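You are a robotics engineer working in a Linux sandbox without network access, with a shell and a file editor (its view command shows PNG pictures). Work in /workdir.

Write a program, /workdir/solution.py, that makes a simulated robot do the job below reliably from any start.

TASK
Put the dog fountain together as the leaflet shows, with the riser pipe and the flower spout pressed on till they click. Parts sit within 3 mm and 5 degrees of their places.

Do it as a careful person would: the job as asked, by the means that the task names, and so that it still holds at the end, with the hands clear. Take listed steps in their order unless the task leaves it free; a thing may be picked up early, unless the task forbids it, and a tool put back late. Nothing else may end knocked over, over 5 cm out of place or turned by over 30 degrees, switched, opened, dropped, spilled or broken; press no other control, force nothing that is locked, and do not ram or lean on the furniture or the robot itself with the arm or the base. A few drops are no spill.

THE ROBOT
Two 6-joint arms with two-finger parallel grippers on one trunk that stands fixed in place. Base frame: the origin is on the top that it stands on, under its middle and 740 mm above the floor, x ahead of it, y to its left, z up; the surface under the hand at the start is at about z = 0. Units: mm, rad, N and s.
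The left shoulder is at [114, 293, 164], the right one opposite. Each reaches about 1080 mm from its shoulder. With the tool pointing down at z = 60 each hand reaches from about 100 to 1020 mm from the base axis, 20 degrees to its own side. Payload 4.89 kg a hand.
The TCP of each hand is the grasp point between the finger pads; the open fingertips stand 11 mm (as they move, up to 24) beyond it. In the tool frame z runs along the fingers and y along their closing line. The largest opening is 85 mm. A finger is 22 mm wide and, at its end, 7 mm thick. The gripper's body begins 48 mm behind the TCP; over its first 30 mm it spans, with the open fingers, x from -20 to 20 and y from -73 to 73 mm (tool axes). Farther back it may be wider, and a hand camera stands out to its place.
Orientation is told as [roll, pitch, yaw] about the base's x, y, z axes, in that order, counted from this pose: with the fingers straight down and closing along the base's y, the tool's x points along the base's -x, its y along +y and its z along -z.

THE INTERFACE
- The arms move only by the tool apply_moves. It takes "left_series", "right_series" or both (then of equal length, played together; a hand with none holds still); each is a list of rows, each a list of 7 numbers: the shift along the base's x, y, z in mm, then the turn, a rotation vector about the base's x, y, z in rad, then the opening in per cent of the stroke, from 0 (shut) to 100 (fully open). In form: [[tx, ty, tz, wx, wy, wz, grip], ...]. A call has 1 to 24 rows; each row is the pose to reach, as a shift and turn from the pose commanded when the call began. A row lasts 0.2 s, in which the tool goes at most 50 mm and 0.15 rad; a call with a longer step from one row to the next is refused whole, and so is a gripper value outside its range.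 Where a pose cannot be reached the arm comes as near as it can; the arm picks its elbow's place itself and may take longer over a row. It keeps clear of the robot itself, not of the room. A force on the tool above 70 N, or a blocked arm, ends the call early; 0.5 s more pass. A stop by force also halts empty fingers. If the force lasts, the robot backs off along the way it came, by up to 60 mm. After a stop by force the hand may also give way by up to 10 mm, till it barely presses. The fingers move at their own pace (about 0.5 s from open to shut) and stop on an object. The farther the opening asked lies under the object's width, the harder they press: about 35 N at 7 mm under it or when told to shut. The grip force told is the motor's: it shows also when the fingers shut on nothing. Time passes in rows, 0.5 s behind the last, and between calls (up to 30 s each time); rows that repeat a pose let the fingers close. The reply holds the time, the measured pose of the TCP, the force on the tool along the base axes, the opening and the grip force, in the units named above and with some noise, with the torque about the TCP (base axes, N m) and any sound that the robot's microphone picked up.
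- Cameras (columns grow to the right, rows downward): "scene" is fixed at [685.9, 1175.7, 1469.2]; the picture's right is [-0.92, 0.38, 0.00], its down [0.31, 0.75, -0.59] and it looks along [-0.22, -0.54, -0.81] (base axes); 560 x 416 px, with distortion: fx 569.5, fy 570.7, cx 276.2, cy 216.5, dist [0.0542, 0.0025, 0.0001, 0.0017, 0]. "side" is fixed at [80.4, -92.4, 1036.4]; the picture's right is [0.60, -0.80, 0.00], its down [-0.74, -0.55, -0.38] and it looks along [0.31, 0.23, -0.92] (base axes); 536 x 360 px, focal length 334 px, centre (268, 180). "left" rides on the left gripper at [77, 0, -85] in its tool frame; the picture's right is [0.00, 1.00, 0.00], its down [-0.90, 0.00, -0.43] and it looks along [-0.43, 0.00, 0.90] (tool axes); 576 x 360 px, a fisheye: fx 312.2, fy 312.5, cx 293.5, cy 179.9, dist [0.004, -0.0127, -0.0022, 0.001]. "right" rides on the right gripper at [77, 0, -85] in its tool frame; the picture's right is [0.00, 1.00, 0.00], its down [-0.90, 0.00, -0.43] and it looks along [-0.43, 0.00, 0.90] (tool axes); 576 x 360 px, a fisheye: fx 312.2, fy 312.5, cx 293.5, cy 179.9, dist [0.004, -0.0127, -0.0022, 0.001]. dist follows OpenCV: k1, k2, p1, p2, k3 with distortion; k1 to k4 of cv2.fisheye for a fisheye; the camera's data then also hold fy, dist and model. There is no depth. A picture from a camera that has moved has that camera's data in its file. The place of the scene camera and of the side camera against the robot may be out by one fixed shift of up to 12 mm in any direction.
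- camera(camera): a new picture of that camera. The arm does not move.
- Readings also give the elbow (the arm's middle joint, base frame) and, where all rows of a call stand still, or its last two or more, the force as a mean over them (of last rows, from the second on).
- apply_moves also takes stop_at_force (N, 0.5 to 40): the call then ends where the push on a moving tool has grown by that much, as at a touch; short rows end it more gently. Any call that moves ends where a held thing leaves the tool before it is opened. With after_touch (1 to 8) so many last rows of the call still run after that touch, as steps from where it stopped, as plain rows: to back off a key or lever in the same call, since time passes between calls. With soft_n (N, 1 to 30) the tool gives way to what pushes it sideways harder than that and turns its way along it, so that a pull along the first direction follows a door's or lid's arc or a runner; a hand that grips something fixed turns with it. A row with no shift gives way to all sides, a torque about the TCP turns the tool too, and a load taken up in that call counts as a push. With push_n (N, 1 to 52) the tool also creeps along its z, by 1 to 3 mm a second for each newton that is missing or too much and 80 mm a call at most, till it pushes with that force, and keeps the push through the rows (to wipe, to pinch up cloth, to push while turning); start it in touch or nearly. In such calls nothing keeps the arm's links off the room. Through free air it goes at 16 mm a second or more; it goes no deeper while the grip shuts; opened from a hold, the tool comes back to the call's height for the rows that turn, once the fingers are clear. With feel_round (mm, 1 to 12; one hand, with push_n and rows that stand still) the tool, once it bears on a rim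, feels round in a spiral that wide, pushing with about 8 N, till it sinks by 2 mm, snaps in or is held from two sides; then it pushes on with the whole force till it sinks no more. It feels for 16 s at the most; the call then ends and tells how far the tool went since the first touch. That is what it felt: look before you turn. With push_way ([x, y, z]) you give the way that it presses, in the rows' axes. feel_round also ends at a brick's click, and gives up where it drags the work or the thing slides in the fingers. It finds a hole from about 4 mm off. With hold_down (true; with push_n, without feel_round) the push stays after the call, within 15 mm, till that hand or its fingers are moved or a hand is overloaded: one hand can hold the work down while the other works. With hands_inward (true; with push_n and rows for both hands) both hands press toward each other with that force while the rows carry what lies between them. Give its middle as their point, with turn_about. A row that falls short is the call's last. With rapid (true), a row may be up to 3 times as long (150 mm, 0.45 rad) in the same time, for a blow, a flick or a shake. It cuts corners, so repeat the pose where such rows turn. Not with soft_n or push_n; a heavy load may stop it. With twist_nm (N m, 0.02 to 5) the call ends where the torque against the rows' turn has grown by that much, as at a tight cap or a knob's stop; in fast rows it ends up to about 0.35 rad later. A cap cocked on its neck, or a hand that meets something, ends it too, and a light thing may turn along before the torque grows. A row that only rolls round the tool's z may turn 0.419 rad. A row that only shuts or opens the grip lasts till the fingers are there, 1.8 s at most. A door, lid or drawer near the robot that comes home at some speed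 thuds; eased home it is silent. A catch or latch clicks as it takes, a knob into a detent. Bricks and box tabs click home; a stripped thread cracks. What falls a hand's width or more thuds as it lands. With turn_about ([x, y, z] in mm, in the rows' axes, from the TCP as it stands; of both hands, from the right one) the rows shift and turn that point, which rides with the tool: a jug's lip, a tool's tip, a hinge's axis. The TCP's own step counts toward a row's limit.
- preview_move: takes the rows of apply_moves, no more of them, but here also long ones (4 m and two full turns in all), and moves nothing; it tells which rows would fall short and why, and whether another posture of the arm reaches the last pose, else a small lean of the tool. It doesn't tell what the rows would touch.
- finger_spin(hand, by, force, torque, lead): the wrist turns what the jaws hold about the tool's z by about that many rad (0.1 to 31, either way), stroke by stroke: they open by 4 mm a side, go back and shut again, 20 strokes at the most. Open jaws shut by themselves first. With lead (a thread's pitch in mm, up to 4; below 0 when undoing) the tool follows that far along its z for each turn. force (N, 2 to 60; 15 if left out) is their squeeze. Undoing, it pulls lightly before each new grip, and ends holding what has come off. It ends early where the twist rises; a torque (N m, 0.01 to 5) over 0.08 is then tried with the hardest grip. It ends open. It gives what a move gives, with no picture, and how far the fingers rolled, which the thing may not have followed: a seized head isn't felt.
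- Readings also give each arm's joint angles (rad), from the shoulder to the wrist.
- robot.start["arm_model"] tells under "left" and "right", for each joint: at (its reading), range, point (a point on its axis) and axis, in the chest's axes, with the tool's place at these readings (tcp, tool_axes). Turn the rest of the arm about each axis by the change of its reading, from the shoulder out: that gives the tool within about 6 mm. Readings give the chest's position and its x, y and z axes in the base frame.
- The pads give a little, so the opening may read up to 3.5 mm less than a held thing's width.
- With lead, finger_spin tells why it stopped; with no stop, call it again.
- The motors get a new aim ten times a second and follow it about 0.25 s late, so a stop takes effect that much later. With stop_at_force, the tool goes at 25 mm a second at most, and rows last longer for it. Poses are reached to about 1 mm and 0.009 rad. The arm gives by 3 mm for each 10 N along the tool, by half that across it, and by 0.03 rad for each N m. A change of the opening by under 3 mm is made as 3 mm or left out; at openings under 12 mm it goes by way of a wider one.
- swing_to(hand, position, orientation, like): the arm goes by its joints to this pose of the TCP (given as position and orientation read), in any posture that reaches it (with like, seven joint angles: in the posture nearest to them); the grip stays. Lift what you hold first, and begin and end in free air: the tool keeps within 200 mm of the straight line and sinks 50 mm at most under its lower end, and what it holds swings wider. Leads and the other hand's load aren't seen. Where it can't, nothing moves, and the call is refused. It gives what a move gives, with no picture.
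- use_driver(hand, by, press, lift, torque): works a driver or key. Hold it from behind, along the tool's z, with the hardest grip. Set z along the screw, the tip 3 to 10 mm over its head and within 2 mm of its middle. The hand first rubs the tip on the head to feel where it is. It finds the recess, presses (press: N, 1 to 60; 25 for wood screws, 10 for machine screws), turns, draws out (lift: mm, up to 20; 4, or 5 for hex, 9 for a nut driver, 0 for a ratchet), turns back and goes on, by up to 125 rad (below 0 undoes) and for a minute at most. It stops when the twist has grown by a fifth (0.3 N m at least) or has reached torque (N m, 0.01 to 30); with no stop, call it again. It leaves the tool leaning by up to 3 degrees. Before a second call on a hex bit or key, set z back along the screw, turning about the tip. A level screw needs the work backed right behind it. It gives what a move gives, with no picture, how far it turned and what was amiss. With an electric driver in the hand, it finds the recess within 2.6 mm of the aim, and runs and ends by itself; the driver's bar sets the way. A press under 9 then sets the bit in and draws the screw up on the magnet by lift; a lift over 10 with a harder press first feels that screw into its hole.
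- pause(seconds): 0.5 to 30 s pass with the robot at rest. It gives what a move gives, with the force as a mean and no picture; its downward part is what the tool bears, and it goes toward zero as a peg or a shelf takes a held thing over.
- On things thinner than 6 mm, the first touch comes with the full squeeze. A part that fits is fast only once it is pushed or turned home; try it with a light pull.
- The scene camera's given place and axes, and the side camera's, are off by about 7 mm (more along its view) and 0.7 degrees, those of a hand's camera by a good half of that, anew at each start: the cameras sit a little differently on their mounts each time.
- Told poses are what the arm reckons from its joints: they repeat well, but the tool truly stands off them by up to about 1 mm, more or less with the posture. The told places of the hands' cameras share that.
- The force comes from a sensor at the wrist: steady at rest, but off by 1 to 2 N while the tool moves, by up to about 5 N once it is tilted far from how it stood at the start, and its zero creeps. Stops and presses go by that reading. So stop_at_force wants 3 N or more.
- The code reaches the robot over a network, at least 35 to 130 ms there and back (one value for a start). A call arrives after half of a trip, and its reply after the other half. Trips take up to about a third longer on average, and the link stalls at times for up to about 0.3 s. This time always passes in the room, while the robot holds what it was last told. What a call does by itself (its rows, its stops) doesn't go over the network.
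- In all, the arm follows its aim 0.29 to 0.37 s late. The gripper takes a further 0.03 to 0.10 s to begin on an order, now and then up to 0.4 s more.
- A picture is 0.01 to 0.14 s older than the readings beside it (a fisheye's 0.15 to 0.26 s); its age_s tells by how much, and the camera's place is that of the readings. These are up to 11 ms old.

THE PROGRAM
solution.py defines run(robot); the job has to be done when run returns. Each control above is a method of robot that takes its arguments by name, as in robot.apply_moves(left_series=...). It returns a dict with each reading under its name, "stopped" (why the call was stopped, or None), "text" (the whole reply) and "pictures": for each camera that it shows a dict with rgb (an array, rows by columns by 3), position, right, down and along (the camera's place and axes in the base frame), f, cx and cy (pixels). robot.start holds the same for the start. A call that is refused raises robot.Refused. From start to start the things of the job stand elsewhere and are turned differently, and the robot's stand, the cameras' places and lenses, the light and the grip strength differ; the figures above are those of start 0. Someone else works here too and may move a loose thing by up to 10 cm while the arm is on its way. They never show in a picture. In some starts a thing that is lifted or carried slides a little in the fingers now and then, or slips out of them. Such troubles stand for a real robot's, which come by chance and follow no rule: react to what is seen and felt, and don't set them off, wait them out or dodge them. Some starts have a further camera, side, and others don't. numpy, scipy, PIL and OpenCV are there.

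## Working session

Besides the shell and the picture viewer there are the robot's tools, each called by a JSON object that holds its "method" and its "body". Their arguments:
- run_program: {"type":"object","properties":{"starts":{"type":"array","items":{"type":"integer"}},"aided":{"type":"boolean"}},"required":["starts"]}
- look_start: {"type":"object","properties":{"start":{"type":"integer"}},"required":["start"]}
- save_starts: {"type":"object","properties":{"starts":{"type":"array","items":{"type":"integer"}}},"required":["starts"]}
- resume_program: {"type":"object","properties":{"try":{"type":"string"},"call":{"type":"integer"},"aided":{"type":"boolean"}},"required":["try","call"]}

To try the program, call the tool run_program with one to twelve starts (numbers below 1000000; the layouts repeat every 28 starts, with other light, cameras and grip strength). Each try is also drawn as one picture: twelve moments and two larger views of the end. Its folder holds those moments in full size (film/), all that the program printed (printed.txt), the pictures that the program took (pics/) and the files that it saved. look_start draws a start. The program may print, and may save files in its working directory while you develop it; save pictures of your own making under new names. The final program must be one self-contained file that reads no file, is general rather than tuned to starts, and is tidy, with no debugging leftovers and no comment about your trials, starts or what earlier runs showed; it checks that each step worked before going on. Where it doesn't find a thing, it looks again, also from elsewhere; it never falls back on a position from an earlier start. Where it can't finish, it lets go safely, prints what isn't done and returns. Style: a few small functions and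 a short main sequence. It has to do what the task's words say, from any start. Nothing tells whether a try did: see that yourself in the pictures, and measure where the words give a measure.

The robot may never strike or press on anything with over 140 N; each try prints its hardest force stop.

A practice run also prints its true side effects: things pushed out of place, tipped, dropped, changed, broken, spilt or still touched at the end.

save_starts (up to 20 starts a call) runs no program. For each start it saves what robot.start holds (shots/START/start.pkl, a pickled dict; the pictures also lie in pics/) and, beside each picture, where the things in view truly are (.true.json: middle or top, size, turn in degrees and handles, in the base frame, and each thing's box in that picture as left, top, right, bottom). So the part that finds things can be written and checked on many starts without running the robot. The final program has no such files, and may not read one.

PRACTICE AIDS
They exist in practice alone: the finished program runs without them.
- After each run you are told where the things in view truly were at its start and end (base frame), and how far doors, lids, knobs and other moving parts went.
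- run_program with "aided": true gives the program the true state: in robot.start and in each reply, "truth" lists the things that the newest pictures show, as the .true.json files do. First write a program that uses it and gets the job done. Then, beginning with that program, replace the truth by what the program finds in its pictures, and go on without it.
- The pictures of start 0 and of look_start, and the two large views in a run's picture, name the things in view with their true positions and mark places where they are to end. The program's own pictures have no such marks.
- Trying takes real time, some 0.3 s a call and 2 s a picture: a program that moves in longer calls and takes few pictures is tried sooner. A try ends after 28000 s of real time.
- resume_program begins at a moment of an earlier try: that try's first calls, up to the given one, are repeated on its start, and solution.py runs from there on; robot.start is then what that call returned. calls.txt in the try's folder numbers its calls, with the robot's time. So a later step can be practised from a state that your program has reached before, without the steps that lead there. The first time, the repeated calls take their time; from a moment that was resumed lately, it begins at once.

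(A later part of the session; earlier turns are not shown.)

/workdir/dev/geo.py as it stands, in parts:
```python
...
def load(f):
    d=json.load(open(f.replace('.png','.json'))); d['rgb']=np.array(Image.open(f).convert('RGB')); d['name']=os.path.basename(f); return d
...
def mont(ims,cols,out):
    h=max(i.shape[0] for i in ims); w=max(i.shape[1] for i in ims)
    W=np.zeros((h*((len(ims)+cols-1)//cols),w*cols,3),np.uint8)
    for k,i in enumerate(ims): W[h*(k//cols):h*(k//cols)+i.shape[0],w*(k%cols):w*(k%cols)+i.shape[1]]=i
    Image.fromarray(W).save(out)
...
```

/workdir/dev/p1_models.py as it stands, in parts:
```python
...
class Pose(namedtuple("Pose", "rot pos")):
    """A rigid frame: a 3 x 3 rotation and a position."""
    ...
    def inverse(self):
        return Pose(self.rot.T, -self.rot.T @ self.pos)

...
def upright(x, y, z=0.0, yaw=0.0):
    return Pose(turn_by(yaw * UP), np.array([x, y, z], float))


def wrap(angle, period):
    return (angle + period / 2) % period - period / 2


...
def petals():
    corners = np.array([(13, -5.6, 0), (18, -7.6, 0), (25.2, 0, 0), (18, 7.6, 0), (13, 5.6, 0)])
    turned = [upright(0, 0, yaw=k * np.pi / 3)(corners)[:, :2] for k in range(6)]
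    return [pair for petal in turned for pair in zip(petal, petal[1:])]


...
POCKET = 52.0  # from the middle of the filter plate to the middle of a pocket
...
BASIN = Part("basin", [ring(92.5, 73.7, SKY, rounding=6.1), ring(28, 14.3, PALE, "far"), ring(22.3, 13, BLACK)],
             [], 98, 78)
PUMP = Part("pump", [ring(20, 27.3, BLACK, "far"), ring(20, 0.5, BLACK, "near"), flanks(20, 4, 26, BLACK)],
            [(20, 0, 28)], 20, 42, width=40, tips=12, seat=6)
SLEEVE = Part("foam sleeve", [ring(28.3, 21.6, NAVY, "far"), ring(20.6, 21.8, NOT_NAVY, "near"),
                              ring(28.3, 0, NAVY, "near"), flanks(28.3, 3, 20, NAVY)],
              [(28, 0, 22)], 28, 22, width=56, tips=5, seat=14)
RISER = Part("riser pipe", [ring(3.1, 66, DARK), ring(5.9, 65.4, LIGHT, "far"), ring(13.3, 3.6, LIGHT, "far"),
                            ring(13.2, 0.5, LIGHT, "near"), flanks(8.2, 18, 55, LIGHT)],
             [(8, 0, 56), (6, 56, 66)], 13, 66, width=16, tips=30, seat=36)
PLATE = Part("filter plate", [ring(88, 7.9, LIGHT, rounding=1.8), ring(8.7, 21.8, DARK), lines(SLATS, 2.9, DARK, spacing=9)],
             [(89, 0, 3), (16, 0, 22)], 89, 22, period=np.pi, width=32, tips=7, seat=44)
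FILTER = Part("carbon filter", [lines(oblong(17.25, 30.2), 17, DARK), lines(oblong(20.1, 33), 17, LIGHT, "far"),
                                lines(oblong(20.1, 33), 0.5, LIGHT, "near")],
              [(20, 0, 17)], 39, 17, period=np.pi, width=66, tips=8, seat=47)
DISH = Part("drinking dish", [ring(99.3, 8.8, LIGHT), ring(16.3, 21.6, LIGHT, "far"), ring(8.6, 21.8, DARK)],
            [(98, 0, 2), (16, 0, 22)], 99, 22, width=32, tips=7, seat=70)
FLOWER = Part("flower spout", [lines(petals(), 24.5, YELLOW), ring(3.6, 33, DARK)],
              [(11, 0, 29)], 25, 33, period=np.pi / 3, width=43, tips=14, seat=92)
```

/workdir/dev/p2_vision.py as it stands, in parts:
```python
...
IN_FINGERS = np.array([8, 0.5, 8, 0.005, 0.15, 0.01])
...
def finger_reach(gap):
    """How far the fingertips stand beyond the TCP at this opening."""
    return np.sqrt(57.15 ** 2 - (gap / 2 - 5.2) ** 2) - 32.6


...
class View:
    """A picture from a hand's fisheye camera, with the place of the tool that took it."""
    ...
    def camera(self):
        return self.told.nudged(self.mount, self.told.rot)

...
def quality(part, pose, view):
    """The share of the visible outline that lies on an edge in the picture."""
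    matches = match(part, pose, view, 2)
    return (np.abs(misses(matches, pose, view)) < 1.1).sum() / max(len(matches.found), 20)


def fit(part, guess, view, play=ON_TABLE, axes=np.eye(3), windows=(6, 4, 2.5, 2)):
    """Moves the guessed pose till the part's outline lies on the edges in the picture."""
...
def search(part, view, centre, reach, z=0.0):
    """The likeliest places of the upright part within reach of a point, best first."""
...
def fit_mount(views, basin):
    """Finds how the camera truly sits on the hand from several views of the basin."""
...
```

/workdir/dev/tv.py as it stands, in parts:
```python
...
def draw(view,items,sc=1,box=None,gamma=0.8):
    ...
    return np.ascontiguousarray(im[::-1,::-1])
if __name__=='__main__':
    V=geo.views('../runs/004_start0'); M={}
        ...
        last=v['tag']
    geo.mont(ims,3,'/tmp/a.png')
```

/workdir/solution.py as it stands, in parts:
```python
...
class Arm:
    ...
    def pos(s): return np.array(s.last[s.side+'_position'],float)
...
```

```bash
cd /workdir/dev; sed -i 's/\[(13, -5.6, 0), (18, -7.6, 0), (25.2, 0, 0), (18, 7.6, 0), (13, 5.6, 0)\]/[(13, -5.7, 0), (18.8, -8.1, 0), (26.4, 0, 0), (18.8, 8.1, 0), (13, 5.7, 0)]/' p1_models.py
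cat > p3_arm.py <<'E'


# ---------------------------------------------------------------- moving

DOWN = np.diag([-1.0, 1.0, -1.0])
OPEN = 85.0
FREE_RADIUS = 270.0  # from an arm's base: outside it the upright hand is clear of the arm


def hand_rot(yaw, lean=0.0):
    """Fingers down; a lean about their closing line raises the camera, then a turn about the vertical."""
    return Rotation.from_euler("yz", [lean, yaw]).as_matrix() @ DOWN


class Arm:
    """One arm with its camera. A stance is (x, y, z, yaw, lean) of its TCP."""

    def __init__(self, robot, side):
        self.robot, self.side, self.reply = robot, side, robot.start
        self.base = np.add(robot.start["arm_model"][side]["point"][0], robot.start["chest position"])[:2]
        self.opening = OPEN
        self.mount = np.zeros(6)

    def reading(self, name):
        return np.array(self.reply[f"{self.side}_{name}"], float)

    @property
    def tool(self):
        return Pose(Rotation.from_euler("xyz", self.reading("orientation")).as_matrix() @ DOWN, self.reading("position"))

    @property
    def stance(self):
        tool = self.tool
        return np.array([*tool.pos, tool.yaw, np.arcsin(tool.rot[2, 0])])

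    @property
    def gap(self):
        return float(self.reading("finger_gap"))

    def series(self, stances):
        tool = self.tool
        rows = [[*(stance[:3] - tool.pos), *Rotation.from_matrix(hand_rot(*stance[3:]) @ tool.rot.T).as_rotvec(),
                 100 * self.opening / OPEN] for stance in stances]
        return {f"{self.side}_series": np.array(rows).tolist()}

    def stay(self, rows=2, **options):
        """Rows that stand still: the fingers move, or the tool pushes by itself."""
        self.reply = self.robot.apply_moves(
            **{f"{self.side}_series": [[0, 0, 0, 0, 0, 0, 100 * self.opening / OPEN]] * rows}, **options)
        return self.reply

    def set_fingers(self, opening):
        self.opening = float(np.clip(opening, 0, OPEN))
        self.stay(3)

    def follow(self, path, speed=42.0, **options):
        """Goes along a list of stances with a soft start and stop. Tells whether it went all the way."""
        path = np.array([self.stance, *path], float)
        steps = np.diff(path, axis=0)
        cost = np.maximum(np.linalg.norm(steps[:, :3], axis=1) / speed, np.linalg.norm(steps[:, 3:], axis=1) / 0.135)
        marks = np.r_[0, np.cumsum(cost + 1e-6)]
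        pace = np.ones(int(np.ceil(marks[-1])) + 1)
        pace[[0, -1]] = 0.5
        due = np.cumsum(pace) / pace.sum() * marks[-1]
        stances = np.array([np.interp(due, marks, column) for column in path.T]).T
        for batch in np.array_split(stances, np.ceil(len(stances) / 20)):
            self.reply = self.robot.apply_moves(**self.series([*batch, batch[-1]]), **options)
            if self.reply["stopped"] or np.linalg.norm(self.tool.pos - batch[-1, :3]) > 6:
                return False
        return True

    def settle(self, stance):
        """Takes out what is left of the way to a stance."""
        for _ in range(2):
            miss = self.stance - stance
            if np.abs(miss[:3]).max() > 0.25 or np.abs(miss[3:]).max() > 0.004:
                self.follow([stance])

    def route(self, goal, height):
        """Up to a height, round the arm's base at a safe distance, and down to the goal."""
        ends = np.array([self.stance, goal], float)
        offsets = ends[:, :2] - self.base
        radii = np.maximum(np.linalg.norm(offsets, axis=1), FREE_RADIUS)
        bearings = np.arctan2(offsets[:, 1], offsets[:, 0])
        heights = np.maximum(ends[:, 2], height)
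        across = np.linspace(*np.c_[radii, bearings, heights, ends[:, 3:]], 9)
        across[:, :2] = self.base + across[:, :1] * np.c_[np.cos(across[:, 1]), np.sin(across[:, 1])]
        return [*across, ends[1]]

    def travel(self, goal, height=160.0):
        return self.follow(self.route(goal, height))

    def reaches(self, path):
        return "fall short" not in self.robot.preview_move(**self.series(np.array(path, float)))["text"]

    def look(self):
        self.reply = self.robot.camera(camera=self.side)
        return View(self.reply["pictures"][self.side], self.tool, self.gap, self.mount)
E
cat > exp1.py <<'E'

import pickle
np.set_printoptions(suppress=True,precision=2,linewidth=200)
LOG=[]
def note(A,tag):
    r=A.reply
    extra=[l for l in r['text'].split('\n') if not any(l.startswith(k) for k in ('left_','right_','chest','clock','left joints','right joints'))]
    print(f'{tag:22s} t={r["clock"]} tool',A.tool.pos,'gap',A.gap,'grip',A.reading('grasp_force'),'F',A.reading('ft_force'),r['stopped'],extra)
def tru(A,name):
    for t in A.reply.get('truth',[]):
        if name in t['name']: print('      truth',t['name'],t['centre'],t['yaw'],t['tilt'],t['foot_top_z'])
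def shot(A,tag,items=()):
    v=A.look(); LOG.append(dict(tag=tag,pic=v.lens,tool=tuple(v.tool),gap=A.gap,mount=A.mount.copy(),items=[(p.name,tuple(q)) for p,q in items]))
    pickle.dump(LOG,open('log.pkl','wb')); return v
def calib(A,c):
    vs=[]
    for dx,dy,z,yaw,lean in [(0,0,175,0,0),(0,30,175,-1.3,0),(50,-70,190,0,0.4),(0,70,175,0,0),(0,-30,175,1.3,0)]:
        A.travel([c[0]+dx,c[1]+dy,z,yaw,lean]); vs.append(shot(A,'calib'))
    A.mount,b=fit_mount(vs,upright(*c[:2])); print('mount',A.mount*[1,1,1,1e3,1e3,1e3],b.pos,[round(quality(BASIN,b,v),2) for v in vs])
    return b
def pick(A,part,c,yaw,opening,pre=14):
    z=part.tips+finger_reach(part.width)
    A.opening=OPEN; A.travel([c[0],c[1],z+65,yaw,0]); v=shot(A,'hover '+part.name)
    s=search(part,v,c,20)[0]; print('seen',part.name,s.pose.pos,s.pose.yaw,s.quality)
    if part.period: yaw=yaw+wrap(s.pose.yaw-yaw,part.period)
    g=np.array([*s.pose.pos[:2],z,yaw,0]); A.opening=min(85,part.width+pre)
    A.follow([g+[0,0,40,0,0]]); A.follow([g],stop_at_force=6); A.settle(g); note(A,'down')
    A.set_fingers(opening); note(A,'closed')
    v=shot(A,'closed '+part.name,[(part,s.pose)]); s2=fit(part,s.pose,v); held=A.tool.inverse()@s2.pose; print('held',held.pos,s2.quality)
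    A.follow([g+[0,0,90,0,0]]); note(A,'lifted')
    v=shot(A,'lifted '+part.name,[(part,A.tool@held)]); s3=fit(part,A.tool@held,v,IN_FINGERS,A.tool.rot); print('held lifted',(A.tool.inverse()@s3.pose).pos,s3.pose.tilt,s3.quality); tru(A,part.name)
    return held
def over(A,part,held,c,yaw,zs):
    for z in zs:
        off=hand_rot(yaw)@held.pos; g=np.array([c[0]-off[0],c[1]-off[1],z-off[2],yaw,0])
        if z==zs[0]: A.travel(g,g[2])
        else: A.follow([g])
        A.settle(g); v=shot(A,f'over {part.name} {z}',[(part,A.tool@held)])
        s3=fit(part,A.tool@held,v,IN_FINGERS,A.tool.rot); print('held over',z,(A.tool.inverse()@s3.pose).pos,round(s3.pose.tilt,3),s3.quality)
    return g
def down(A,part,held,dz,force):
    A.follow([A.stance-[0,0,dz,0,0]],stop_at_force=force); note(A,f'down {force}'); print('      foot',(A.tool@held).pos)
def leave(A,part,c):
    A.set_fingers(part.width+10); note(A,'released'); A.follow([A.stance+[0,0,65,0,0]]); A.set_fingers(85); v=shot(A,'after '+part.name); tru(A,part.name); tru(A,'basin'); return v
def run(robot):
    L,R=Arm(robot,'left'),Arm(robot,'right')
    T={}
    for t in robot.start['truth']: T.setdefault(t['name'],[]).append(np.array(t['centre']))
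    for A,y in ((L,560),(R,-320)):
        A.follow([A.stance*[1,1,0,1,1]+[0,0,340,0,0]]); A.travel([400,y,320,0,0])
    bR=calib(R,T['fountain basin'][0]); R.travel([400,-320,300,0,0])
    bL=calib(L,T['fountain basin'][0])
    held=pick(L,PUMP,T['cordless pump'][0],0.5,0); over(L,PUMP,held,bL.pos,0,[125,35]); down(L,PUMP,held,35,6); v=leave(L,PUMP,bL.pos)
    p=search(PUMP,v,bL.pos,5,6)[0]; print('pump at',p.pose.pos-bL.pos,p.quality)
    held=pick(L,SLEEVE,T['foam sleeve'][0],0,53); over(L,SLEEVE,held,p.pose.pos,0,[125,55]); down(L,SLEEVE,held,45,6); v=leave(L,SLEEVE,bL.pos)
    L.travel([400,560,300,0,0])
    c=bR.pos+(p.pose.pos-bL.pos)
    held=pick(R,RISER,T['riser pipe'][0],0,0); over(R,RISER,held,c,0,[125,62]); down(R,RISER,held,32,5); down(R,RISER,held,12,15); down(R,RISER,held,12,15); v=leave(R,RISER,bL.pos)
    R.travel([400,-320,300,0,0])
    held=pick(L,PLATE,T['filter plate'][0],0.3,0); y=L.stance[3]
    over(L,PLATE,held,p.pose.pos,0,[125]); down(L,PLATE,held,90,6); v=leave(L,PLATE,bL.pos)
    pl=search(PLATE,v,bL.pos,5,44)[0]; pl=fit(PLATE,pl.pose,v,np.array([5,5,5,.05,.05,.1])); print('plate at',pl.pose.pos-bL.pos,pl.pose.yaw,pl.pose.tilt,pl.quality)
    for k,c in enumerate(T['carbon filter']):
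        pk=[pl.pose([s*POCKET,0,3]) for s in (1,-1)]; pk=sorted(pk,key=lambda q:-q[1])[k]
        held=pick(L,FILTER,c,0,0)
        yaw=np.arctan2(*(pl.pose.pos-pk)[1::-1])
        over(L,FILTER,held,pk,yaw,[125,70]); down(L,FILTER,held,30,6); leave(L,FILTER,pk)
    L.travel([400,560,300,0,0])
    c=bR.pos+(p.pose.pos-bL.pos)
    held=pick(R,DISH,T['drinking dish'][0],0,0); over(R,DISH,held,c,0,[125]); down(R,DISH,held,65,6); leave(R,DISH,c)
    held=pick(R,FLOWER,T['flower spout'][0],0,0); over(R,FLOWER,held,c,0,[140,115]); down(R,FLOWER,held,30,5); down(R,FLOWER,held,12,15); down(R,FLOWER,held,12,15); leave(R,FLOWER,c)
    R.travel([400,-320,300,0,0])
E
cat p1_models.py p2_vision.py p3_arm.py exp1.py > ../solution.py
```

```text
(no output)
```

{"method": "run_program", "body": {"starts": [0], "aided": true}}

```text
start 0: the program crashed; ended at 12 s after 6 calls; force stops 0; side effects: none; picture: runs/005_start0/film.png
truly, at the start (base frame, mm): fountain basin middle [298.0, 142.0, 39.0], turned -91.0 degrees; cordless pump middle [284.0, 578.0, 21.0], turned -66.0 degrees; foam sleeve middle [403.0, 575.0, 11.0], turned -102.0 degrees; filter plate middle [295.0, 385.0, 11.0], turned -70.0 degrees; carbon filter middle [481.0, 182.0, 9.0], turned 8.0 degrees; carbon filter middle [452.0, -31.0, 9.0], turned 23.0 degrees; drinking dish middle [298.0, -91.0, 11.0], turned -90.0 degrees; riser pipe middle [375.0, -235.0, 33.0], turned 145.0 degrees; flower spout middle [477.0, -250.0, 17.0], turned -145.0 degrees; leaflet middle [639.0, 125.0, 133.0], turned -93.0 degrees; clay flowerpot middle [665.0, 730.0, 44.0], turned 180.0 degrees; clay flowerpot middle [675.0, -410.0, 44.0], turned 180.0 degrees
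truly, at the end (base frame, mm): fountain basin middle [298.0, 142.0, 39.0], turned -91.0 degrees; cordless pump middle [284.0, 578.0, 21.0], turned -66.0 degrees; foam sleeve middle [403.0, 575.0, 11.0], turned -102.0 degrees; filter plate middle [295.0, 385.0, 11.0], turned -70.0 degrees; carbon filter middle [481.0, 182.0, 9.0], turned 8.0 degrees; carbon filter middle [452.0, -31.0, 9.0], turned 23.0 degrees; drinking dish middle [298.0, -91.0, 11.0], turned -90.0 degrees; riser pipe middle [375.0, -235.0, 33.0], turned 145.0 degrees; flower spout middle [477.0, -250.0, 17.0], turned -145.0 degrees; leaflet middle [639.0, 125.0, 133.0], turned -93.0 degrees; clay flowerpot middle [665.0, 730.0, 44.0], turned 180.0 degrees
Traceback (most recent call last):
  File "solution.py", line 515, in run
    bR=calib(R,T['fountain basin'][0]); R.travel([400,-320,300,0,0])
  File "solution.py", line 482, in calib
    A.travel([c[0]+dx,c[1]+dy,z,yaw,lean]); vs.append(shot(A,'calib'))
                                                      ~~~~^^^^^^^^^^^
  File "solution.py", line 477, in shot
    v=A.look(); LOG.append(dict(tag=tag,pic=v.lens,tool=tuple(v.tool),gap=A.gap,mount=A.mount.copy(),items=[(p.name,tuple(q)) for p,q in items]))
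  File "solution.py", line 464, in look
    return View(self.reply["pictures"][self.side], self.tool, self.gap, self.mount)
                                                   ^^^^^^^^^
  File "solution.py", line 395, in tool
    return Pose(Rotation.from_euler("xyz", self.reading("orientation")).as_matrix() @ DOWN, self.reading("position"))
                                           ~~~~~~~~~~~~^^^^^^^^^^^^^^^
  File "solution.py", line 391, in reading
    return np.array(self.reply[f"{self.side}_{name}"], float)
                    ~~~~~~~~~~^^^^^^^^^^^^^^^^^^^^^^^
KeyError: 'right_orientation'
```

```bash
cd /workdir/dev; python3 - <<'E'
s=open('p3_arm.py').read()
s=s.replace('''        self.reply = self.robot.camera(camera=self.side)
        return View(self.reply["pictures"][self.side], self.tool, self.gap, self.mount)''','''        picture = self.robot.camera(camera=self.side)["pictures"][self.side]
        return View(picture, self.tool, self.gap, self.mount)''')
open('p3_arm.py','w').write(s)
s=open('exp1.py').read()
s=s.replace("for t in A.reply.get('truth',[]):","for t in TR[0]:")
s=s.replace("def run(robot):\n","TR=[[]]\ndef run(robot):\n    cam=robot.camera\n    def camera(**k):\n        r=cam(**k); TR[0]=r.get('truth',[]); return r\n    robot.camera=camera\n")
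open('exp1.py','w').write(s)
E
cat p1_models.py p2_vision.py p3_arm.py exp1.py > ../solution.py
```

```text
(no output)
```

{"method": "run_program", "body": {"starts": [0], "aided": true}}

```text
start 0: the program ran to its end; ended at 309 s after 206 calls; force stops 0; side effects: none; picture: runs/006_start0/film.png
truly, at the start (base frame, mm): fountain basin middle [298.0, 142.0, 39.0], turned -91.0 degrees; cordless pump middle [284.0, 578.0, 21.0], turned -66.0 degrees; foam sleeve middle [403.0, 575.0, 11.0], turned -102.0 degrees; filter plate middle [295.0, 385.0, 11.0], turned -70.0 degrees; carbon filter middle [481.0, 182.0, 9.0], turned 8.0 degrees; carbon filter middle [452.0, -31.0, 9.0], turned 23.0 degrees; drinking dish middle [298.0, -91.0, 11.0], turned -90.0 degrees; riser pipe middle [375.0, -235.0, 33.0], turned 145.0 degrees; flower spout middle [477.0, -250.0, 17.0], turned -145.0 degrees; leaflet middle [639.0, 125.0, 133.0], turned -93.0 degrees; clay flowerpot middle [665.0, 730.0, 44.0], turned 180.0 degrees; clay flowerpot middle [675.0, -410.0, 44.0], turned 180.0 degrees
truly, at the end (base frame, mm): fountain basin middle [298.0, 142.0, 39.0], turned -91.0 degrees; cordless pump middle [299.0, 143.0, 30.0], turned -93.0 degrees; foam sleeve middle [299.0, 143.0, 26.0], turned -105.0 degrees; filter plate middle [298.0, 143.0, 56.0], turned 0.0 degrees; carbon filter middle [247.0, 144.0, 60.0], turned 0.0 degrees; carbon filter middle [357.0, 131.0, 64.0], turned 162.0 degrees; drinking dish middle [299.0, 142.0, 83.0], turned -90.0 degrees; riser pipe middle [299.0, 143.0, 72.0], turned 149.0 degrees; flower spout middle [299.0, 143.0, 112.0], turned -120.0 degrees; clay flowerpot middle [675.0, -410.0, 44.0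], turned 180.0 degrees; clay flowerpot middle [665.0, 730.0, 44.0], turned 180.0 degrees
4 102.5] gap 42.5 grip 0.0 F [-1.1  0.2  0.2] None []
      truth drinking dish [299.0, 142.0, 83.0] -90.0 0 [72.0, 94.0]
      truth fountain basin [298.0, 142.0, 39.0] -91.0 0 [0.0, 78.0]
seen flower spout [ 478.04 -250.37    0.  ] 0.6124522996042278 0.9625
down                   t=281.1 tool [ 478.6 -250.7   36.6] gap 57.2 grip 0.1 F [-0.9 -0.1  0.2] None []
closed                 t=282.7 tool [ 478.6 -250.6   36.7] gap 43.5 grip 34.4 F [-1.   0.1  0.6] None []
held [ 0.56  0.55 36.7 ] 0.847457627118644
lifted                 t=284.6 tool [ 477.6 -250.5  125.8] gap 43.5 grip 34.7 F [-1.1  0.   0. ] None []
held lifted [ 3.8   0.39 33.44] 0.013030720750192225 0.8813559322033898
      truth flower spout [476.0, -250.0, 106.0] -145.0 0 [89.0, 122.0]
held over 140 [ 2.46  0.07 34.66] 0.002 0.9152542372881356
held over 115 [ 2.15  0.14 35.45] 0.014 0.9166666666666666
down 5                 t=297.2 tool [301.2 143.  133.1] gap 43.5 grip 34.1 F [-1.3 -0.3  1.6] stopped in row 2 (right hand): the force on the tool changed by as much as was asked; the commanded pose now lies on the row's line, as far along as the tool got ["stopped in row 2 (right hand): the force on the tool changed by as much as was asked; the commanded pose now lies on the row's line, as far along as the tool got"]
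      foot [300.57 143.56  96.4 ]
down 15                t=298.6 tool [301.  143.  131.9] gap 43.5 grip 34.3 F [-1.1 -1.2 -0.3] stopped in row 3 (right hand): the force on the tool changed by as much as was asked; the commanded pose now lies on the row's line, as far along as the tool got ['heard: snap', "stopped in row 3 (right hand): the force on the tool changed by as much as was asked; the commanded pose now lies on the row's line, as far along as the tool got"]
      foot [300.37 143.45  95.2 ]
down 15                t=299.9 tool [301.  143.2 131.8] gap 43.5 grip 34.4 F [-0.9 -0.1  1.5] stopped in row 3 (right hand): the force on the tool changed by as much as was asked; the commanded pose now lies on the row's line, as far along as the tool got ["stopped in row 3 (right hand): the force on the tool changed by as much as was asked; the commanded pose now lies on the row's line, as far along as the tool got"]
      foot [300.37 143.65  95.1 ]
released               t=301.2 tool [301.  143.2 131.8] gap 53.5 grip 0.1 F [-0.8  0.2  0.5] None []
      truth flower spout [299.0, 143.0, 112.0] -120.0 0 [95.0, 128.0]
      truth fountain basin [298.0, 142.0, 39.0] -91.0 0 [0.0, 78.0]
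```

```bash
cd /workdir; sed -e "s/stopped in row [0-9]* (\(left\|right\) hand): the force on the tool changed by as much as was asked; the commanded pose now lies on the row's line, as far along as the tool got/STOP/g" runs/006_start0/printed.txt | grep -v "truth fountain" | tr -s ' ' | head -125
```

```text
mount [-8.62 3.06 -2.65 -6.06 5.82 3.43] [299.54 141.98 0. ] [np.float64(0.95), np.float64(1.0), np.float64(0.99), np.float64(0.91), np.float64(0.96)]
mount [-1.67 -3.65 8.03 -1.43 -7.92 3.9 ] [298.08 141.51 0. ] [np.float64(0.91), np.float64(0.94), np.float64(0.97), np.float64(0.93), np.float64(0.93)]
seen pump [284.37 577.29 0. ] -0.0 0.7846153846153846
down t=54.7 tool [284.7 577.4 34.5] gap 54.5 grip 0.1 F [ 0. -0.4 0.6] None []
closed t=56.2 tool [284.6 577.2 34.8] gap 39.5 grip 34.8 F [-0.1 -0.2 0.4] None []
held [ 0.13 -0.28 34.8 ] 0.8648648648648649
lifted t=58.1 tool [284.3 577.1 124.1] gap 39.5 grip 34.1 F [-0.2 -0.6 -1.3] None []
held lifted [ 0.25 -0.53 33.92] 0.030920087538004893 1.0
 truth cordless pump [284.0, 577.0, 110.0] -66.0 0 [89.0, 132.0]
held over 125 [-0.23 -0.35 34.13] 0.026 0.972972972972973
held over 35 [-0.39 -0.32 34.61] 0.065 0.8888888888888888
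down 6 t=71.7 tool [298.1 142. 43.7] gap 39.5 grip 34.5 F [ 0. -0.5 1.3] STOP ["STOP"]
 foot [298.21 141.58 8.9 ]
released t=73.2 tool [298.1 142. 43.7] gap 50.5 grip 0.0 F [-0.1 0. 0.6] None []
 truth cordless pump [298.0, 142.0, 30.0] -94.0 0 [9.0, 51.0]
pump at [0.56 1.38 6. ] 0.4090909090909091
seen foam sleeve [402.58 573.71 0. ] -0.0 0.9901960784313726
down t=87.6 tool [402.7 573.4 25.7] gap 70.5 grip 0.1 F [ 0. -0.5 0. ] None []
closed t=89.8 tool [402.7 573.4 25.8] gap 54.0 grip 1.5 F [ 0. -0.4 -0.1] None []
held [-0.62 -0.18 25.8 ] 1.0
lifted t=91.7 tool [402.3 574.1 114.3] gap 54.0 grip 0.7 F [ 0.5 -0.1 -0.4] None []
held lifted [-0.55 -0.58 26.71] 0.0029204038443439327 1.0
 truth foam sleeve [403.0, 574.0, 99.0] -104.0 0 [88.0, 110.0]
held over 125 [-0.84 -0.25 27.42] 0.005 0.9861111111111112
held over 55 [-0.53 -0.12 27.58] 0.006 1.0
down 6 t=104.3 tool [298.1 143.2 36.5] gap 54.0 grip 1.8 F [-0.1 -0.2 1.7] None []
 foot [298.82 143.1 10.7 ]
released t=105.9 tool [298.1 143.2 36.5] gap 66.0 grip 0.1 F [-0.1 0. 0.5] None []
 truth foam sleeve [298.0, 143.0, 26.0] -105.0 0 [15.0, 37.0]
seen riser pipe [ 375.95 -234.74 0. ] -0.0 0.9024390243902439
down t=122.0 tool [ 376.6 -233.8 54.5] gap 30.0 grip 0.0 F [-0.7 0. 0. ] None []
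closed t=123.5 tool [ 375.8 -233.4 54.5] gap 15.5 grip 34.9 F [-0.8 0.4 -0.1] None []
held [ 0.47 -0.27 54.5 ] 0.7241379310344828
lifted t=125.5 tool [ 375.5 -234.8 144.2] gap 15.5 grip 35.1 F [-0.3 0. -0.2] None []
held lifted [-0.37 0. 56.44] 0.002058105626942378 1.0
 truth riser pipe [375.0, -235.0, 123.0] 147.0 1 [89.0, 156.0]
held over 125 [-0.1 -0.18 55.72] 0.005 1.0
held over 62 [ 0.25 -0.05 55.53] 0.006 0.9333333333333333
down 5 t=138.3 tool [300. 143. 94.7] gap 15.5 grip 34.5 F [-1.2 -0.2 1.4] STOP ["STOP"]
 foot [299.81 142.95 40.2 ]
down 15 t=139.5 tool [300.2 143.3 93.8] gap 15.5 grip 34.6 F [-0.7 -0.3 -0.4] STOP ['heard: snap', "STOP"]
 foot [300.01 143.03 39.3 ]
down 15 t=140.8 tool [300.1 143.5 93.7] gap 15.5 grip 34.7 F [-0.6 -0.4 1.2] STOP ["STOP"]
 foot [299.91 143.23 39.2 ]
released t=142.4 tool [300.1 143.4 93.7] gap 26.5 grip 0.1 F [-0.6 0. 0. ] None []
 truth riser pipe [299.0, 143.0, 72.0] 149.0 0 [39.0, 105.0]
seen filter plate [295.31 384.62 0. ] 1.9175500337689113 1.0
down t=160.2 tool [294.6 384.4 41.6] gap 46.0 grip 0.0 F [-0.2 -0.5 0.7] None ["left hand out of reach, approached as far as the arm can: row 1 (row 1: the arm would meet the robot's body; short by 6.0 mm and 0.0 rad)"]
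closed t=161.8 tool [294.6 384.3 41.7] gap 32.0 grip 34.6 F [ 0. -0.6 0.2] None []
held [-0.2 0.72 41.7 ] 0.8674698795180723
lifted t=163.5 tool [295.2 384.7 120.5] gap 32.0 grip 35.2 F [-0.2 -0.5 -1.1] None []
held lifted [-0.36 0.68 41.96] 0.004483913035764825 0.927710843373494
 truth filter plate [295.0, 385.0, 90.0] -70.0 0 [78.0, 102.0]
held over 125 [ 0.41 -0. 41.62] 0.012 0.9212121212121213
down 6 t=174.2 tool [298.1 143. 86.5] gap 32.0 grip 34.0 F [ 0.1 -0.8 0.8] STOP ["STOP"]
 foot [298.51 143.89 44.81]
released t=175.8 tool [298. 143.1 86.5] gap 42.0 grip 0.1 F [-0.3 -0.6 0.5] None []
 truth filter plate [298.0, 143.0, 56.0] 0.0 0 [45.0, 67.0]
plate at [ 0.03 1.77 44.32] -0.008231827409153054 0.013211344984321936 0.8064516129032258
seen carbon filter [480.22 181.21 0. ] 0.14177592375712927 0.88
down t=188.9 tool [481.2 181.3 25.7] gap 80.0 grip 0.1 F [ 0. -0.7 -0.2] None []
closed t=190.4 tool [481.2 181.3 25.9] gap 66.0 grip 34.5 F [-0.2 -0.6 -0.1] None []
held [ 1.19 -0.52 25.9 ] 0.578125
lifted t=192.4 tool [479.6 180.7 115.4] gap 66.0 grip 34.4 F [-0.4 -0.6 -0.8] None []
held lifted [-0.52 -0.5 27.12] 0.02227670620742078 0.7384615384615385
 truth carbon filter [479.0, 181.0, 98.0] 8.0 1 [89.0, 107.0]
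 truth carbon filter [452.0, -31.0, 9.0] 23.0 0 [0.0, 17.0]
held over 125 [-0.85 -0.37 27.29] 0.026 0.6461538461538462
held over 70 [-1.17 -0.75 27.62] 0.037 0.696969696969697
down 6 t=204.0 tool [248.1 143.5 81.6] gap 66.0 grip 35.1 F [-0.2 -0.1 1.4] STOP ["STOP"]
 foot [247.04 143.03 55.69]
released t=205.6 tool [247.1 143.7 81.4] gap 76.0 grip 0.1 F [-0.1 -0.5 0. ] None []
 truth carbon filter [247.0, 144.0, 60.0] 0.0 10 [48.0, 72.0]
 truth carbon filter [452.0, -31.0, 9.0] 23.0 0 [0.0, 17.0]
seen carbon filter [451.38 -31.45 0. ] 0.3902099801841435 0.87
down t=216.5 tool [451.5 -31.4 25.5] gap 80.0 grip 0.1 F [-0.2 -0.8 -0.3] None []
closed t=218.1 tool [451.5 -31.4 26. ] gap 66.0 grip 34.8 F [-0.8 -0.6 2.6] None []
held [ 0.3 -0.22 26. ] 0.5230769230769231
lifted t=220.0 tool [451.4 -31.3 114.9] gap 66.0 grip 34.3 F [ 0.2 -0.5 -0.9] None []
held lifted [-1.39 0.01 27.9 ] 0.016556505132911053 0.803030303030303
 truth carbon filter [247.0, 144.0, 60.0] 0.0 10 [48.0, 72.0]
 truth carbon filter [452.0, -31.0, 97.0] 23.0 1 [88.0, 106.0]
held over 125 [-0.43 0.03 27.69] 0.013 0.6615384615384615
held over 70 [-1.15 0.05 28.7 ] 0.011 0.6818181818181818
down 6 t=233.1 tool [373.6 120.7 118.7] gap 66.0 grip 34.8 F [ 0. -0.2 -0.1] None []
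 foot [373.95 120.54 92.7 ]
released t=234.7 tool [373.6 120.7 118.6] gap 76.0 grip 0.1 F [-0.2 -0.2 -0.2] None []
 truth carbon filter [247.0, 144.0, 60.0] 0.0 10 [48.0, 72.0]
 truth carbon filter [356.0, 131.0, 64.0] 162.0 0 [55.0, 72.0]
seen drinking dish [298.89 -91.21 0. ] -0.0 1.0
down t=255.5 tool [298.3 -91.9 30.5] gap 46.0 grip 0.0 F [-0.9 -0.1 0.4] None []
closed t=257.1 tool [298.3 -91.7 30.5] gap 32.0 grip 35.2 F [-0.9 0. 0.2] None []
held [-0.37 0.23 30.5 ] 0.8571428571428571
lifted t=259.0 tool [299.2 -90.6 120.2] gap 32.0 grip 34.7 F [-0.9 -0.3 -2.3] None []
held lifted [-0.13 -0.08 30.75] 0.005482399883126902 0.974025974025974
 truth drinking dish [299.0, -91.0, 100.0] -90.0 0 [88.0, 112.0]
held over 125 [-0.16 -0.11 30.74] 0.003 0.881578947368421
down 6 t=265.1 tool [299.6 142.4 102.6] gap 32.0 grip 34.5 F [-0.9 0.1 -1.9] STOP ["STOP"]
 foot [299.97 142.63 72.1 ]
released t=266.6 tool [299.6 142.4 102.5] gap 42.5 grip 0.0 F [-1.1 0.2 0.2] None []
 truth drinking dish [299.0, 142.0, 83.0] -90.0 0 [72.0, 94.0]
seen flower spout [ 478.04 -250.37 0. ] 0.6124522996042278 0.9625
down t=281.1 tool [ 478.6 -250.7 36.6] gap 57.2 grip 0.1 F [-0.9 -0.1 0.2] None []
closed t=282.7 tool [ 478.6 -250.6 36.7] gap 43.5 grip 34.4 F [-1. 0.1 0.6] None []
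held [ 0.56 0.55 36.7 ] 0.847457627118644
lifted t=284.6 tool [ 477.6 -250.5 125.8] gap 43.5 grip 34.7 F [-1.1 0. 0. ] None []
held lifted [ 3.8 0.39 33.44] 0.013030720750192225 0.8813559322033898
 truth flower spout [476.0, -250.0, 106.0] -145.0 0 [89.0, 122.0]
held over 140 [ 2.46 0.07 34.66] 0.002 0.9152542372881356
held over 115 [ 2.15 0.14 35.45] 0.014 0.9166666666666666
down 5 t=297.2 tool [301.2 143. 133.1] gap 43.5 grip 34.1 F [-1.3 -0.3 1.6] STOP ["STOP"]
 foot [300.57 143.56 96.4 ]
down 15 t=298.6 tool [301. 143. 131.9] gap 43.5 grip 34.3 F [-1.1 -1.2 -0.3] STOP ['heard: snap', "STOP"]
 foot [300.37 143.45 95.2 ]
down 15 t=299.9 tool [301. 143.2 131.8] gap 43.5 grip 34.4 F [-0.9 -0.1 1.5] STOP ["STOP"]
 foot [300.37 143.65 95.1 ]
released t=301.2 tool [301. 143.2 131.8] gap 53.5 grip 0.1 F [-0.8 0.2 0.5] None []
 truth flower spout [299.0, 143.0, 112.0] -120.0 0 [95.0, 128.0]
```

```bash
cd /workdir/dev; cat > t3.py <<'E'
from tv import *
import sys
LOG=pickle.load(open('../runs/006_start0/log.pkl','rb'))
PARTS={p.name:p for p in (BASIN,PUMP,SLEEVE,RISER,PLATE,FILTER,DISH,FLOWER)}
def V(e): return View(e['pic'],Pose(*e['tool']),e['gap'],e['mount'])
if __name__=='__main__':
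    print([(i,e['tag']) for i,e in enumerate(LOG)])
    ims=[]
    for i,e in enumerate(LOG):
        if e['tag'] in ('closed pump','over pump 35','after pump','over foam sleeve 55','over riser pipe 62','after filter plate','closed carbon filter','over carbon filter 70','over flower spout 115','after flower spout','over filter plate 125','over drinking dish 125') and len(ims)<12 and not (e['tag'].find('carbon')>=0 and i>41):
            ims.append(draw(V(e),[(PARTS[n],Pose(*q)) for n,q in e['items']]))
    geo.mont(ims,3,'/tmp/a.png')
E
python3 t3.py
```

```text
[(0, 'calib'), (1, 'calib'), (2, 'calib'), (3, 'calib'), (4, 'calib'), (5, 'calib'), (6, 'calib'), (7, 'calib'), (8, 'calib'), (9, 'calib'), (10, 'hover pump'), (11, 'closed pump'), (12, 'lifted pump'), (13, 'over pump 125'), (14, 'over pump 35'), (15, 'after pump'), (16, 'hover foam sleeve'), (17, 'closed foam sleeve'), (18, 'lifted foam sleeve'), (19, 'over foam sleeve 125'), (20, 'over foam sleeve 55'), (21, 'after foam sleeve'), (22, 'hover riser pipe'), (23, 'closed riser pipe'), (24, 'lifted riser pipe'), (25, 'over riser pipe 125'), (26, 'over riser pipe 62'), (27, 'after riser pipe'), (28, 'hover filter plate'), (29, 'closed filter plate'), (30, 'lifted filter plate'), (31, 'over filter plate 125'), (32, 'after filter plate'), (33, 'hover carbon filter'), (34, 'closed carbon filter'), (35, 'lifted carbon filter'), (36, 'over carbon filter 125'), (37, 'over carbon filter 70'), (38, 'after carbon filter'), (39, 'hover carbon filter'), (40, 'closed carbon filter'), (41, 'lifted carbon filter'), (42, 'over carbon filter 125'), (43, 'over carbon filter 70'), (44, 'after carbon filter'), (45, 'hover drinking dish'), (46, 'closed drinking dish'), (47, 'lifted drinking dish'), (48, 'over drinking dish 125'), (49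, 'after drinking dish'), (50, 'hover flower spout'), (51, 'closed flower spout'), (52, 'lifted flower spout'), (53, 'over flower spout 140'), (54, 'over flower spout 115'), (55, 'after flower spout')]
```

View /tmp/a.png

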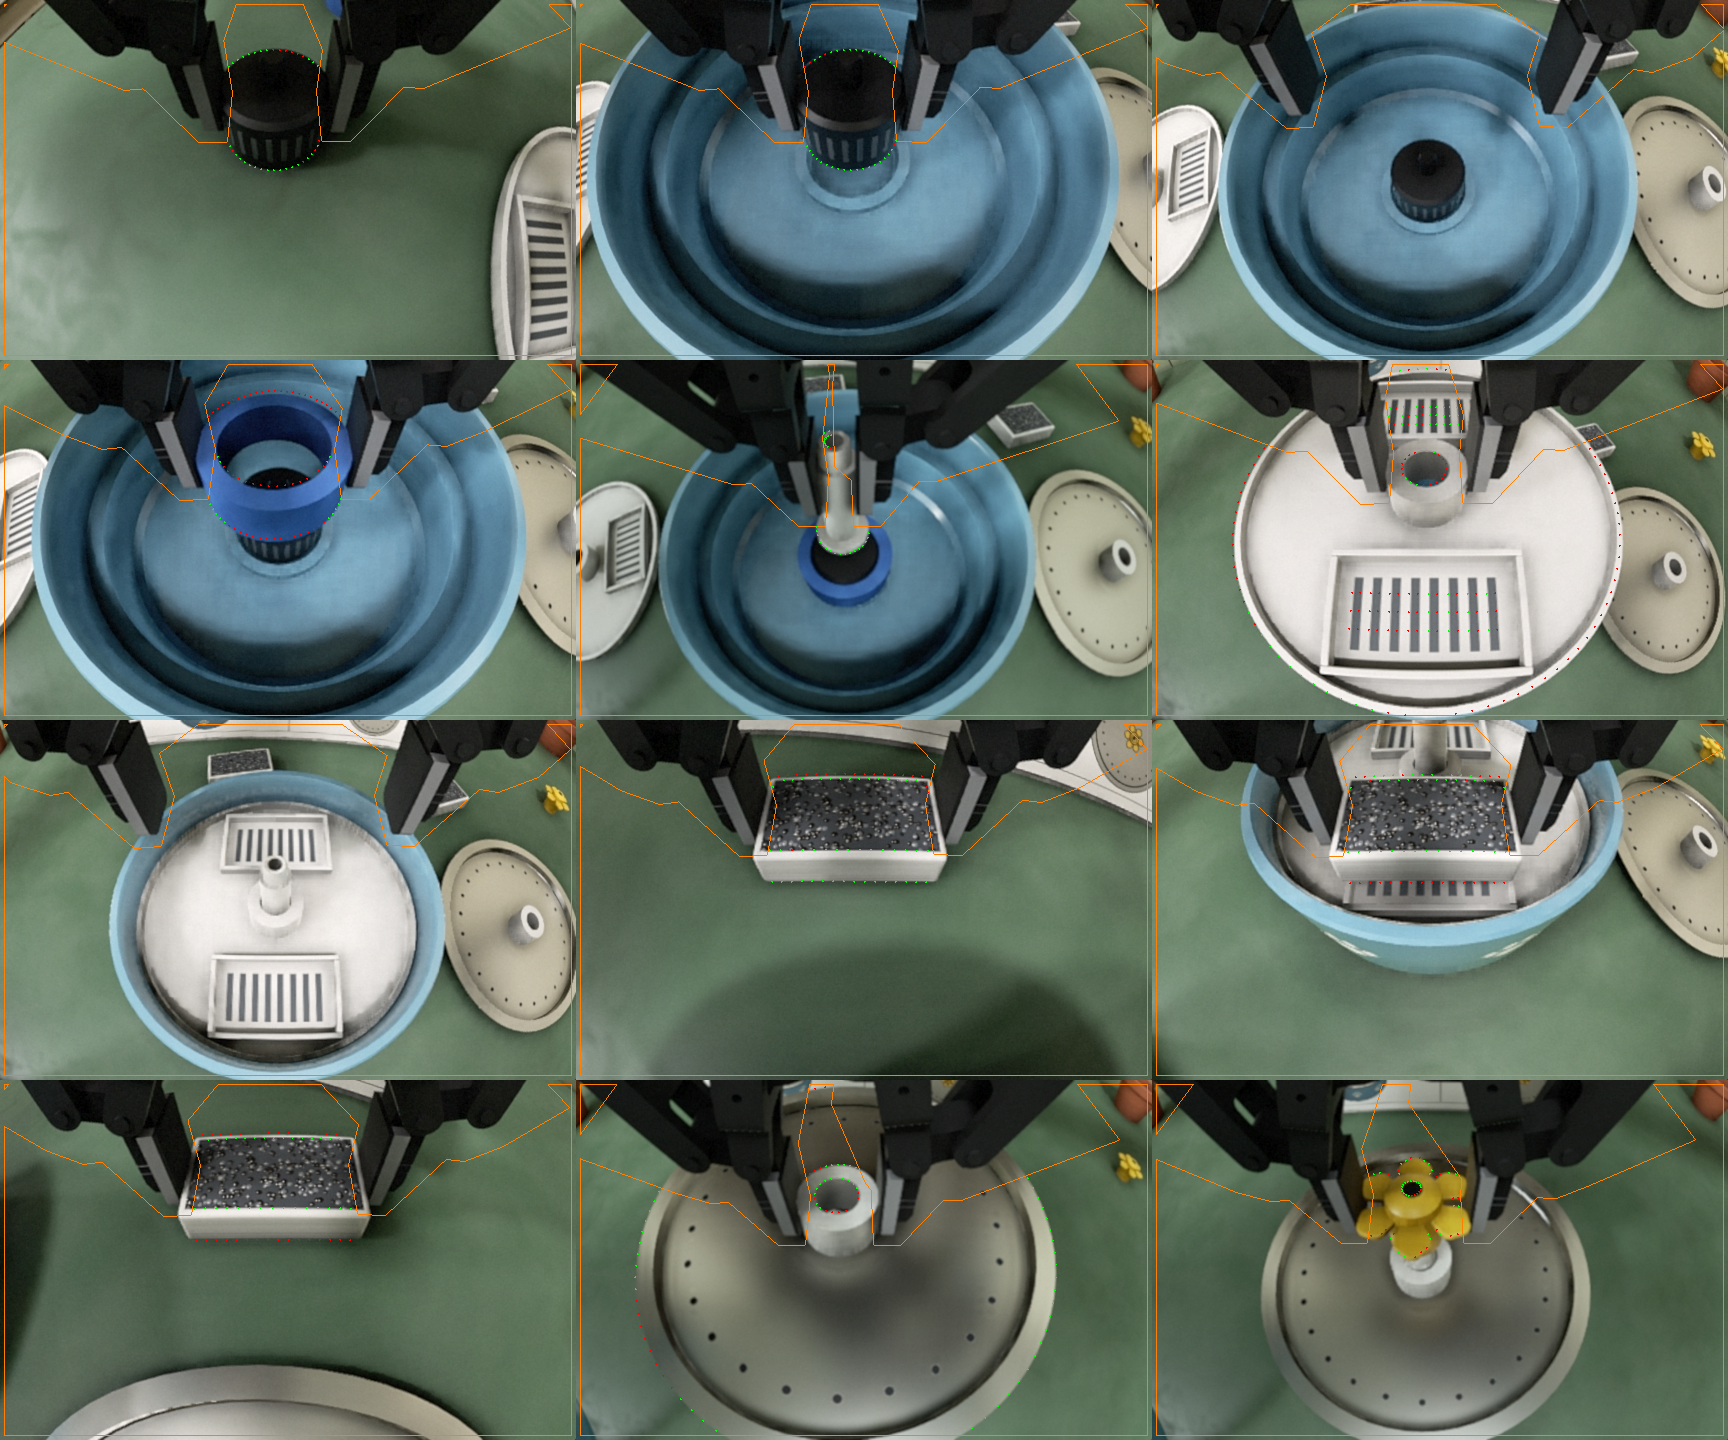

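```bash
cd /workdir/dev; cat > exp2.py <<'E'

np.set_printoptions(suppress=True,precision=2,linewidth=200)
def run(robot):
    L,R=Arm(robot,'left'),Arm(robot,'right')
    for A,y in ((L,560),(R,-320)):
        A.follow([A.stance*[1,1,0,1,1]+[0,0,340,0,0]]); A.travel([400,y,320,0,0])
    L.travel([400,300,120,0,0])
    def raw(d,n=1,hold=1):
        rows=[[*(np.array(d)*k/n),0,0,0,100] for k in range(1,n+1)]; p=L.tool.pos
        L.reply=robot.apply_moves(left_series=np.array(rows+[rows[-1]]*hold,float).tolist()); return L.tool.pos-p
    for d in ([0,0,0],[0,0,0],[.3,0,0],[.3,0,0],[.3,0,0],[.3,0,0],[-.3,0,0],[-.3,0,0],[-.3,0,0],[-.3,0,0],[-.3,0,0],[0,.5,0],[0,.5,0],[0,.5,0],[0,-.5,0],[0,-.5,0],[0,-.5,0],[0,0,1],[0,0,-1],[0,0,-1],[2,0,0],[-2,0,0],[0,2,0],[0,-2,0],[0,0,20],[0,0,0],[0,0,-20],[0,0,0],[0,0,-20],[0,0,20],[0,0,20]):
        print(d,raw(d),L.tool.pos,L.reading('orientation')*1000)
    for k in range(3):
        L.reply=robot.pause(seconds=1.5); print('pause',L.tool.pos)
    L.travel([450,430,60,0,0])
    for g in (85,66,54,40,16):
        L.set_fingers(g); L.follow([[450,430,finger_reach(g)+6,0,0]]); L.follow([[450,430,finger_reach(g)-4,0,0]],stop_at_force=5)
        print('gap',L.gap,'touch',L.tool.pos,L.reading('ft_force'),finger_reach(g)); L.follow([[450,430,45,0,0]])
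    L.set_fingers(54); L.travel([380,520,200,0,0])
    for p in ([295,385,31],[270,380,31],[242,398,31],[246,335,31],[268,583,35],[229,575,35],[195,557,35],[154,560,35],[138,548,35],[124,532,35]):
        az=np.arctan2(p[1]-420,p[0]-60); out=[]
        for da in (-1.2,-0.8,-0.4,0,0.4,0.8,1.2):
            for lean in (0,0.1,0.2,0.3,0.4,0.5,0.6,0.7,0.8,None):
                if lean is None or L.reaches(L.route([*p,az+da,lean],150)): break
            out.append(lean)
        print(p,round(np.hypot(p[1]-420,p[0]-60)),round(az,2),out)
E
cat p1_models.py p2_vision.py p3_arm.py exp2.py > ../solution.py
```

```text
(no output)
```

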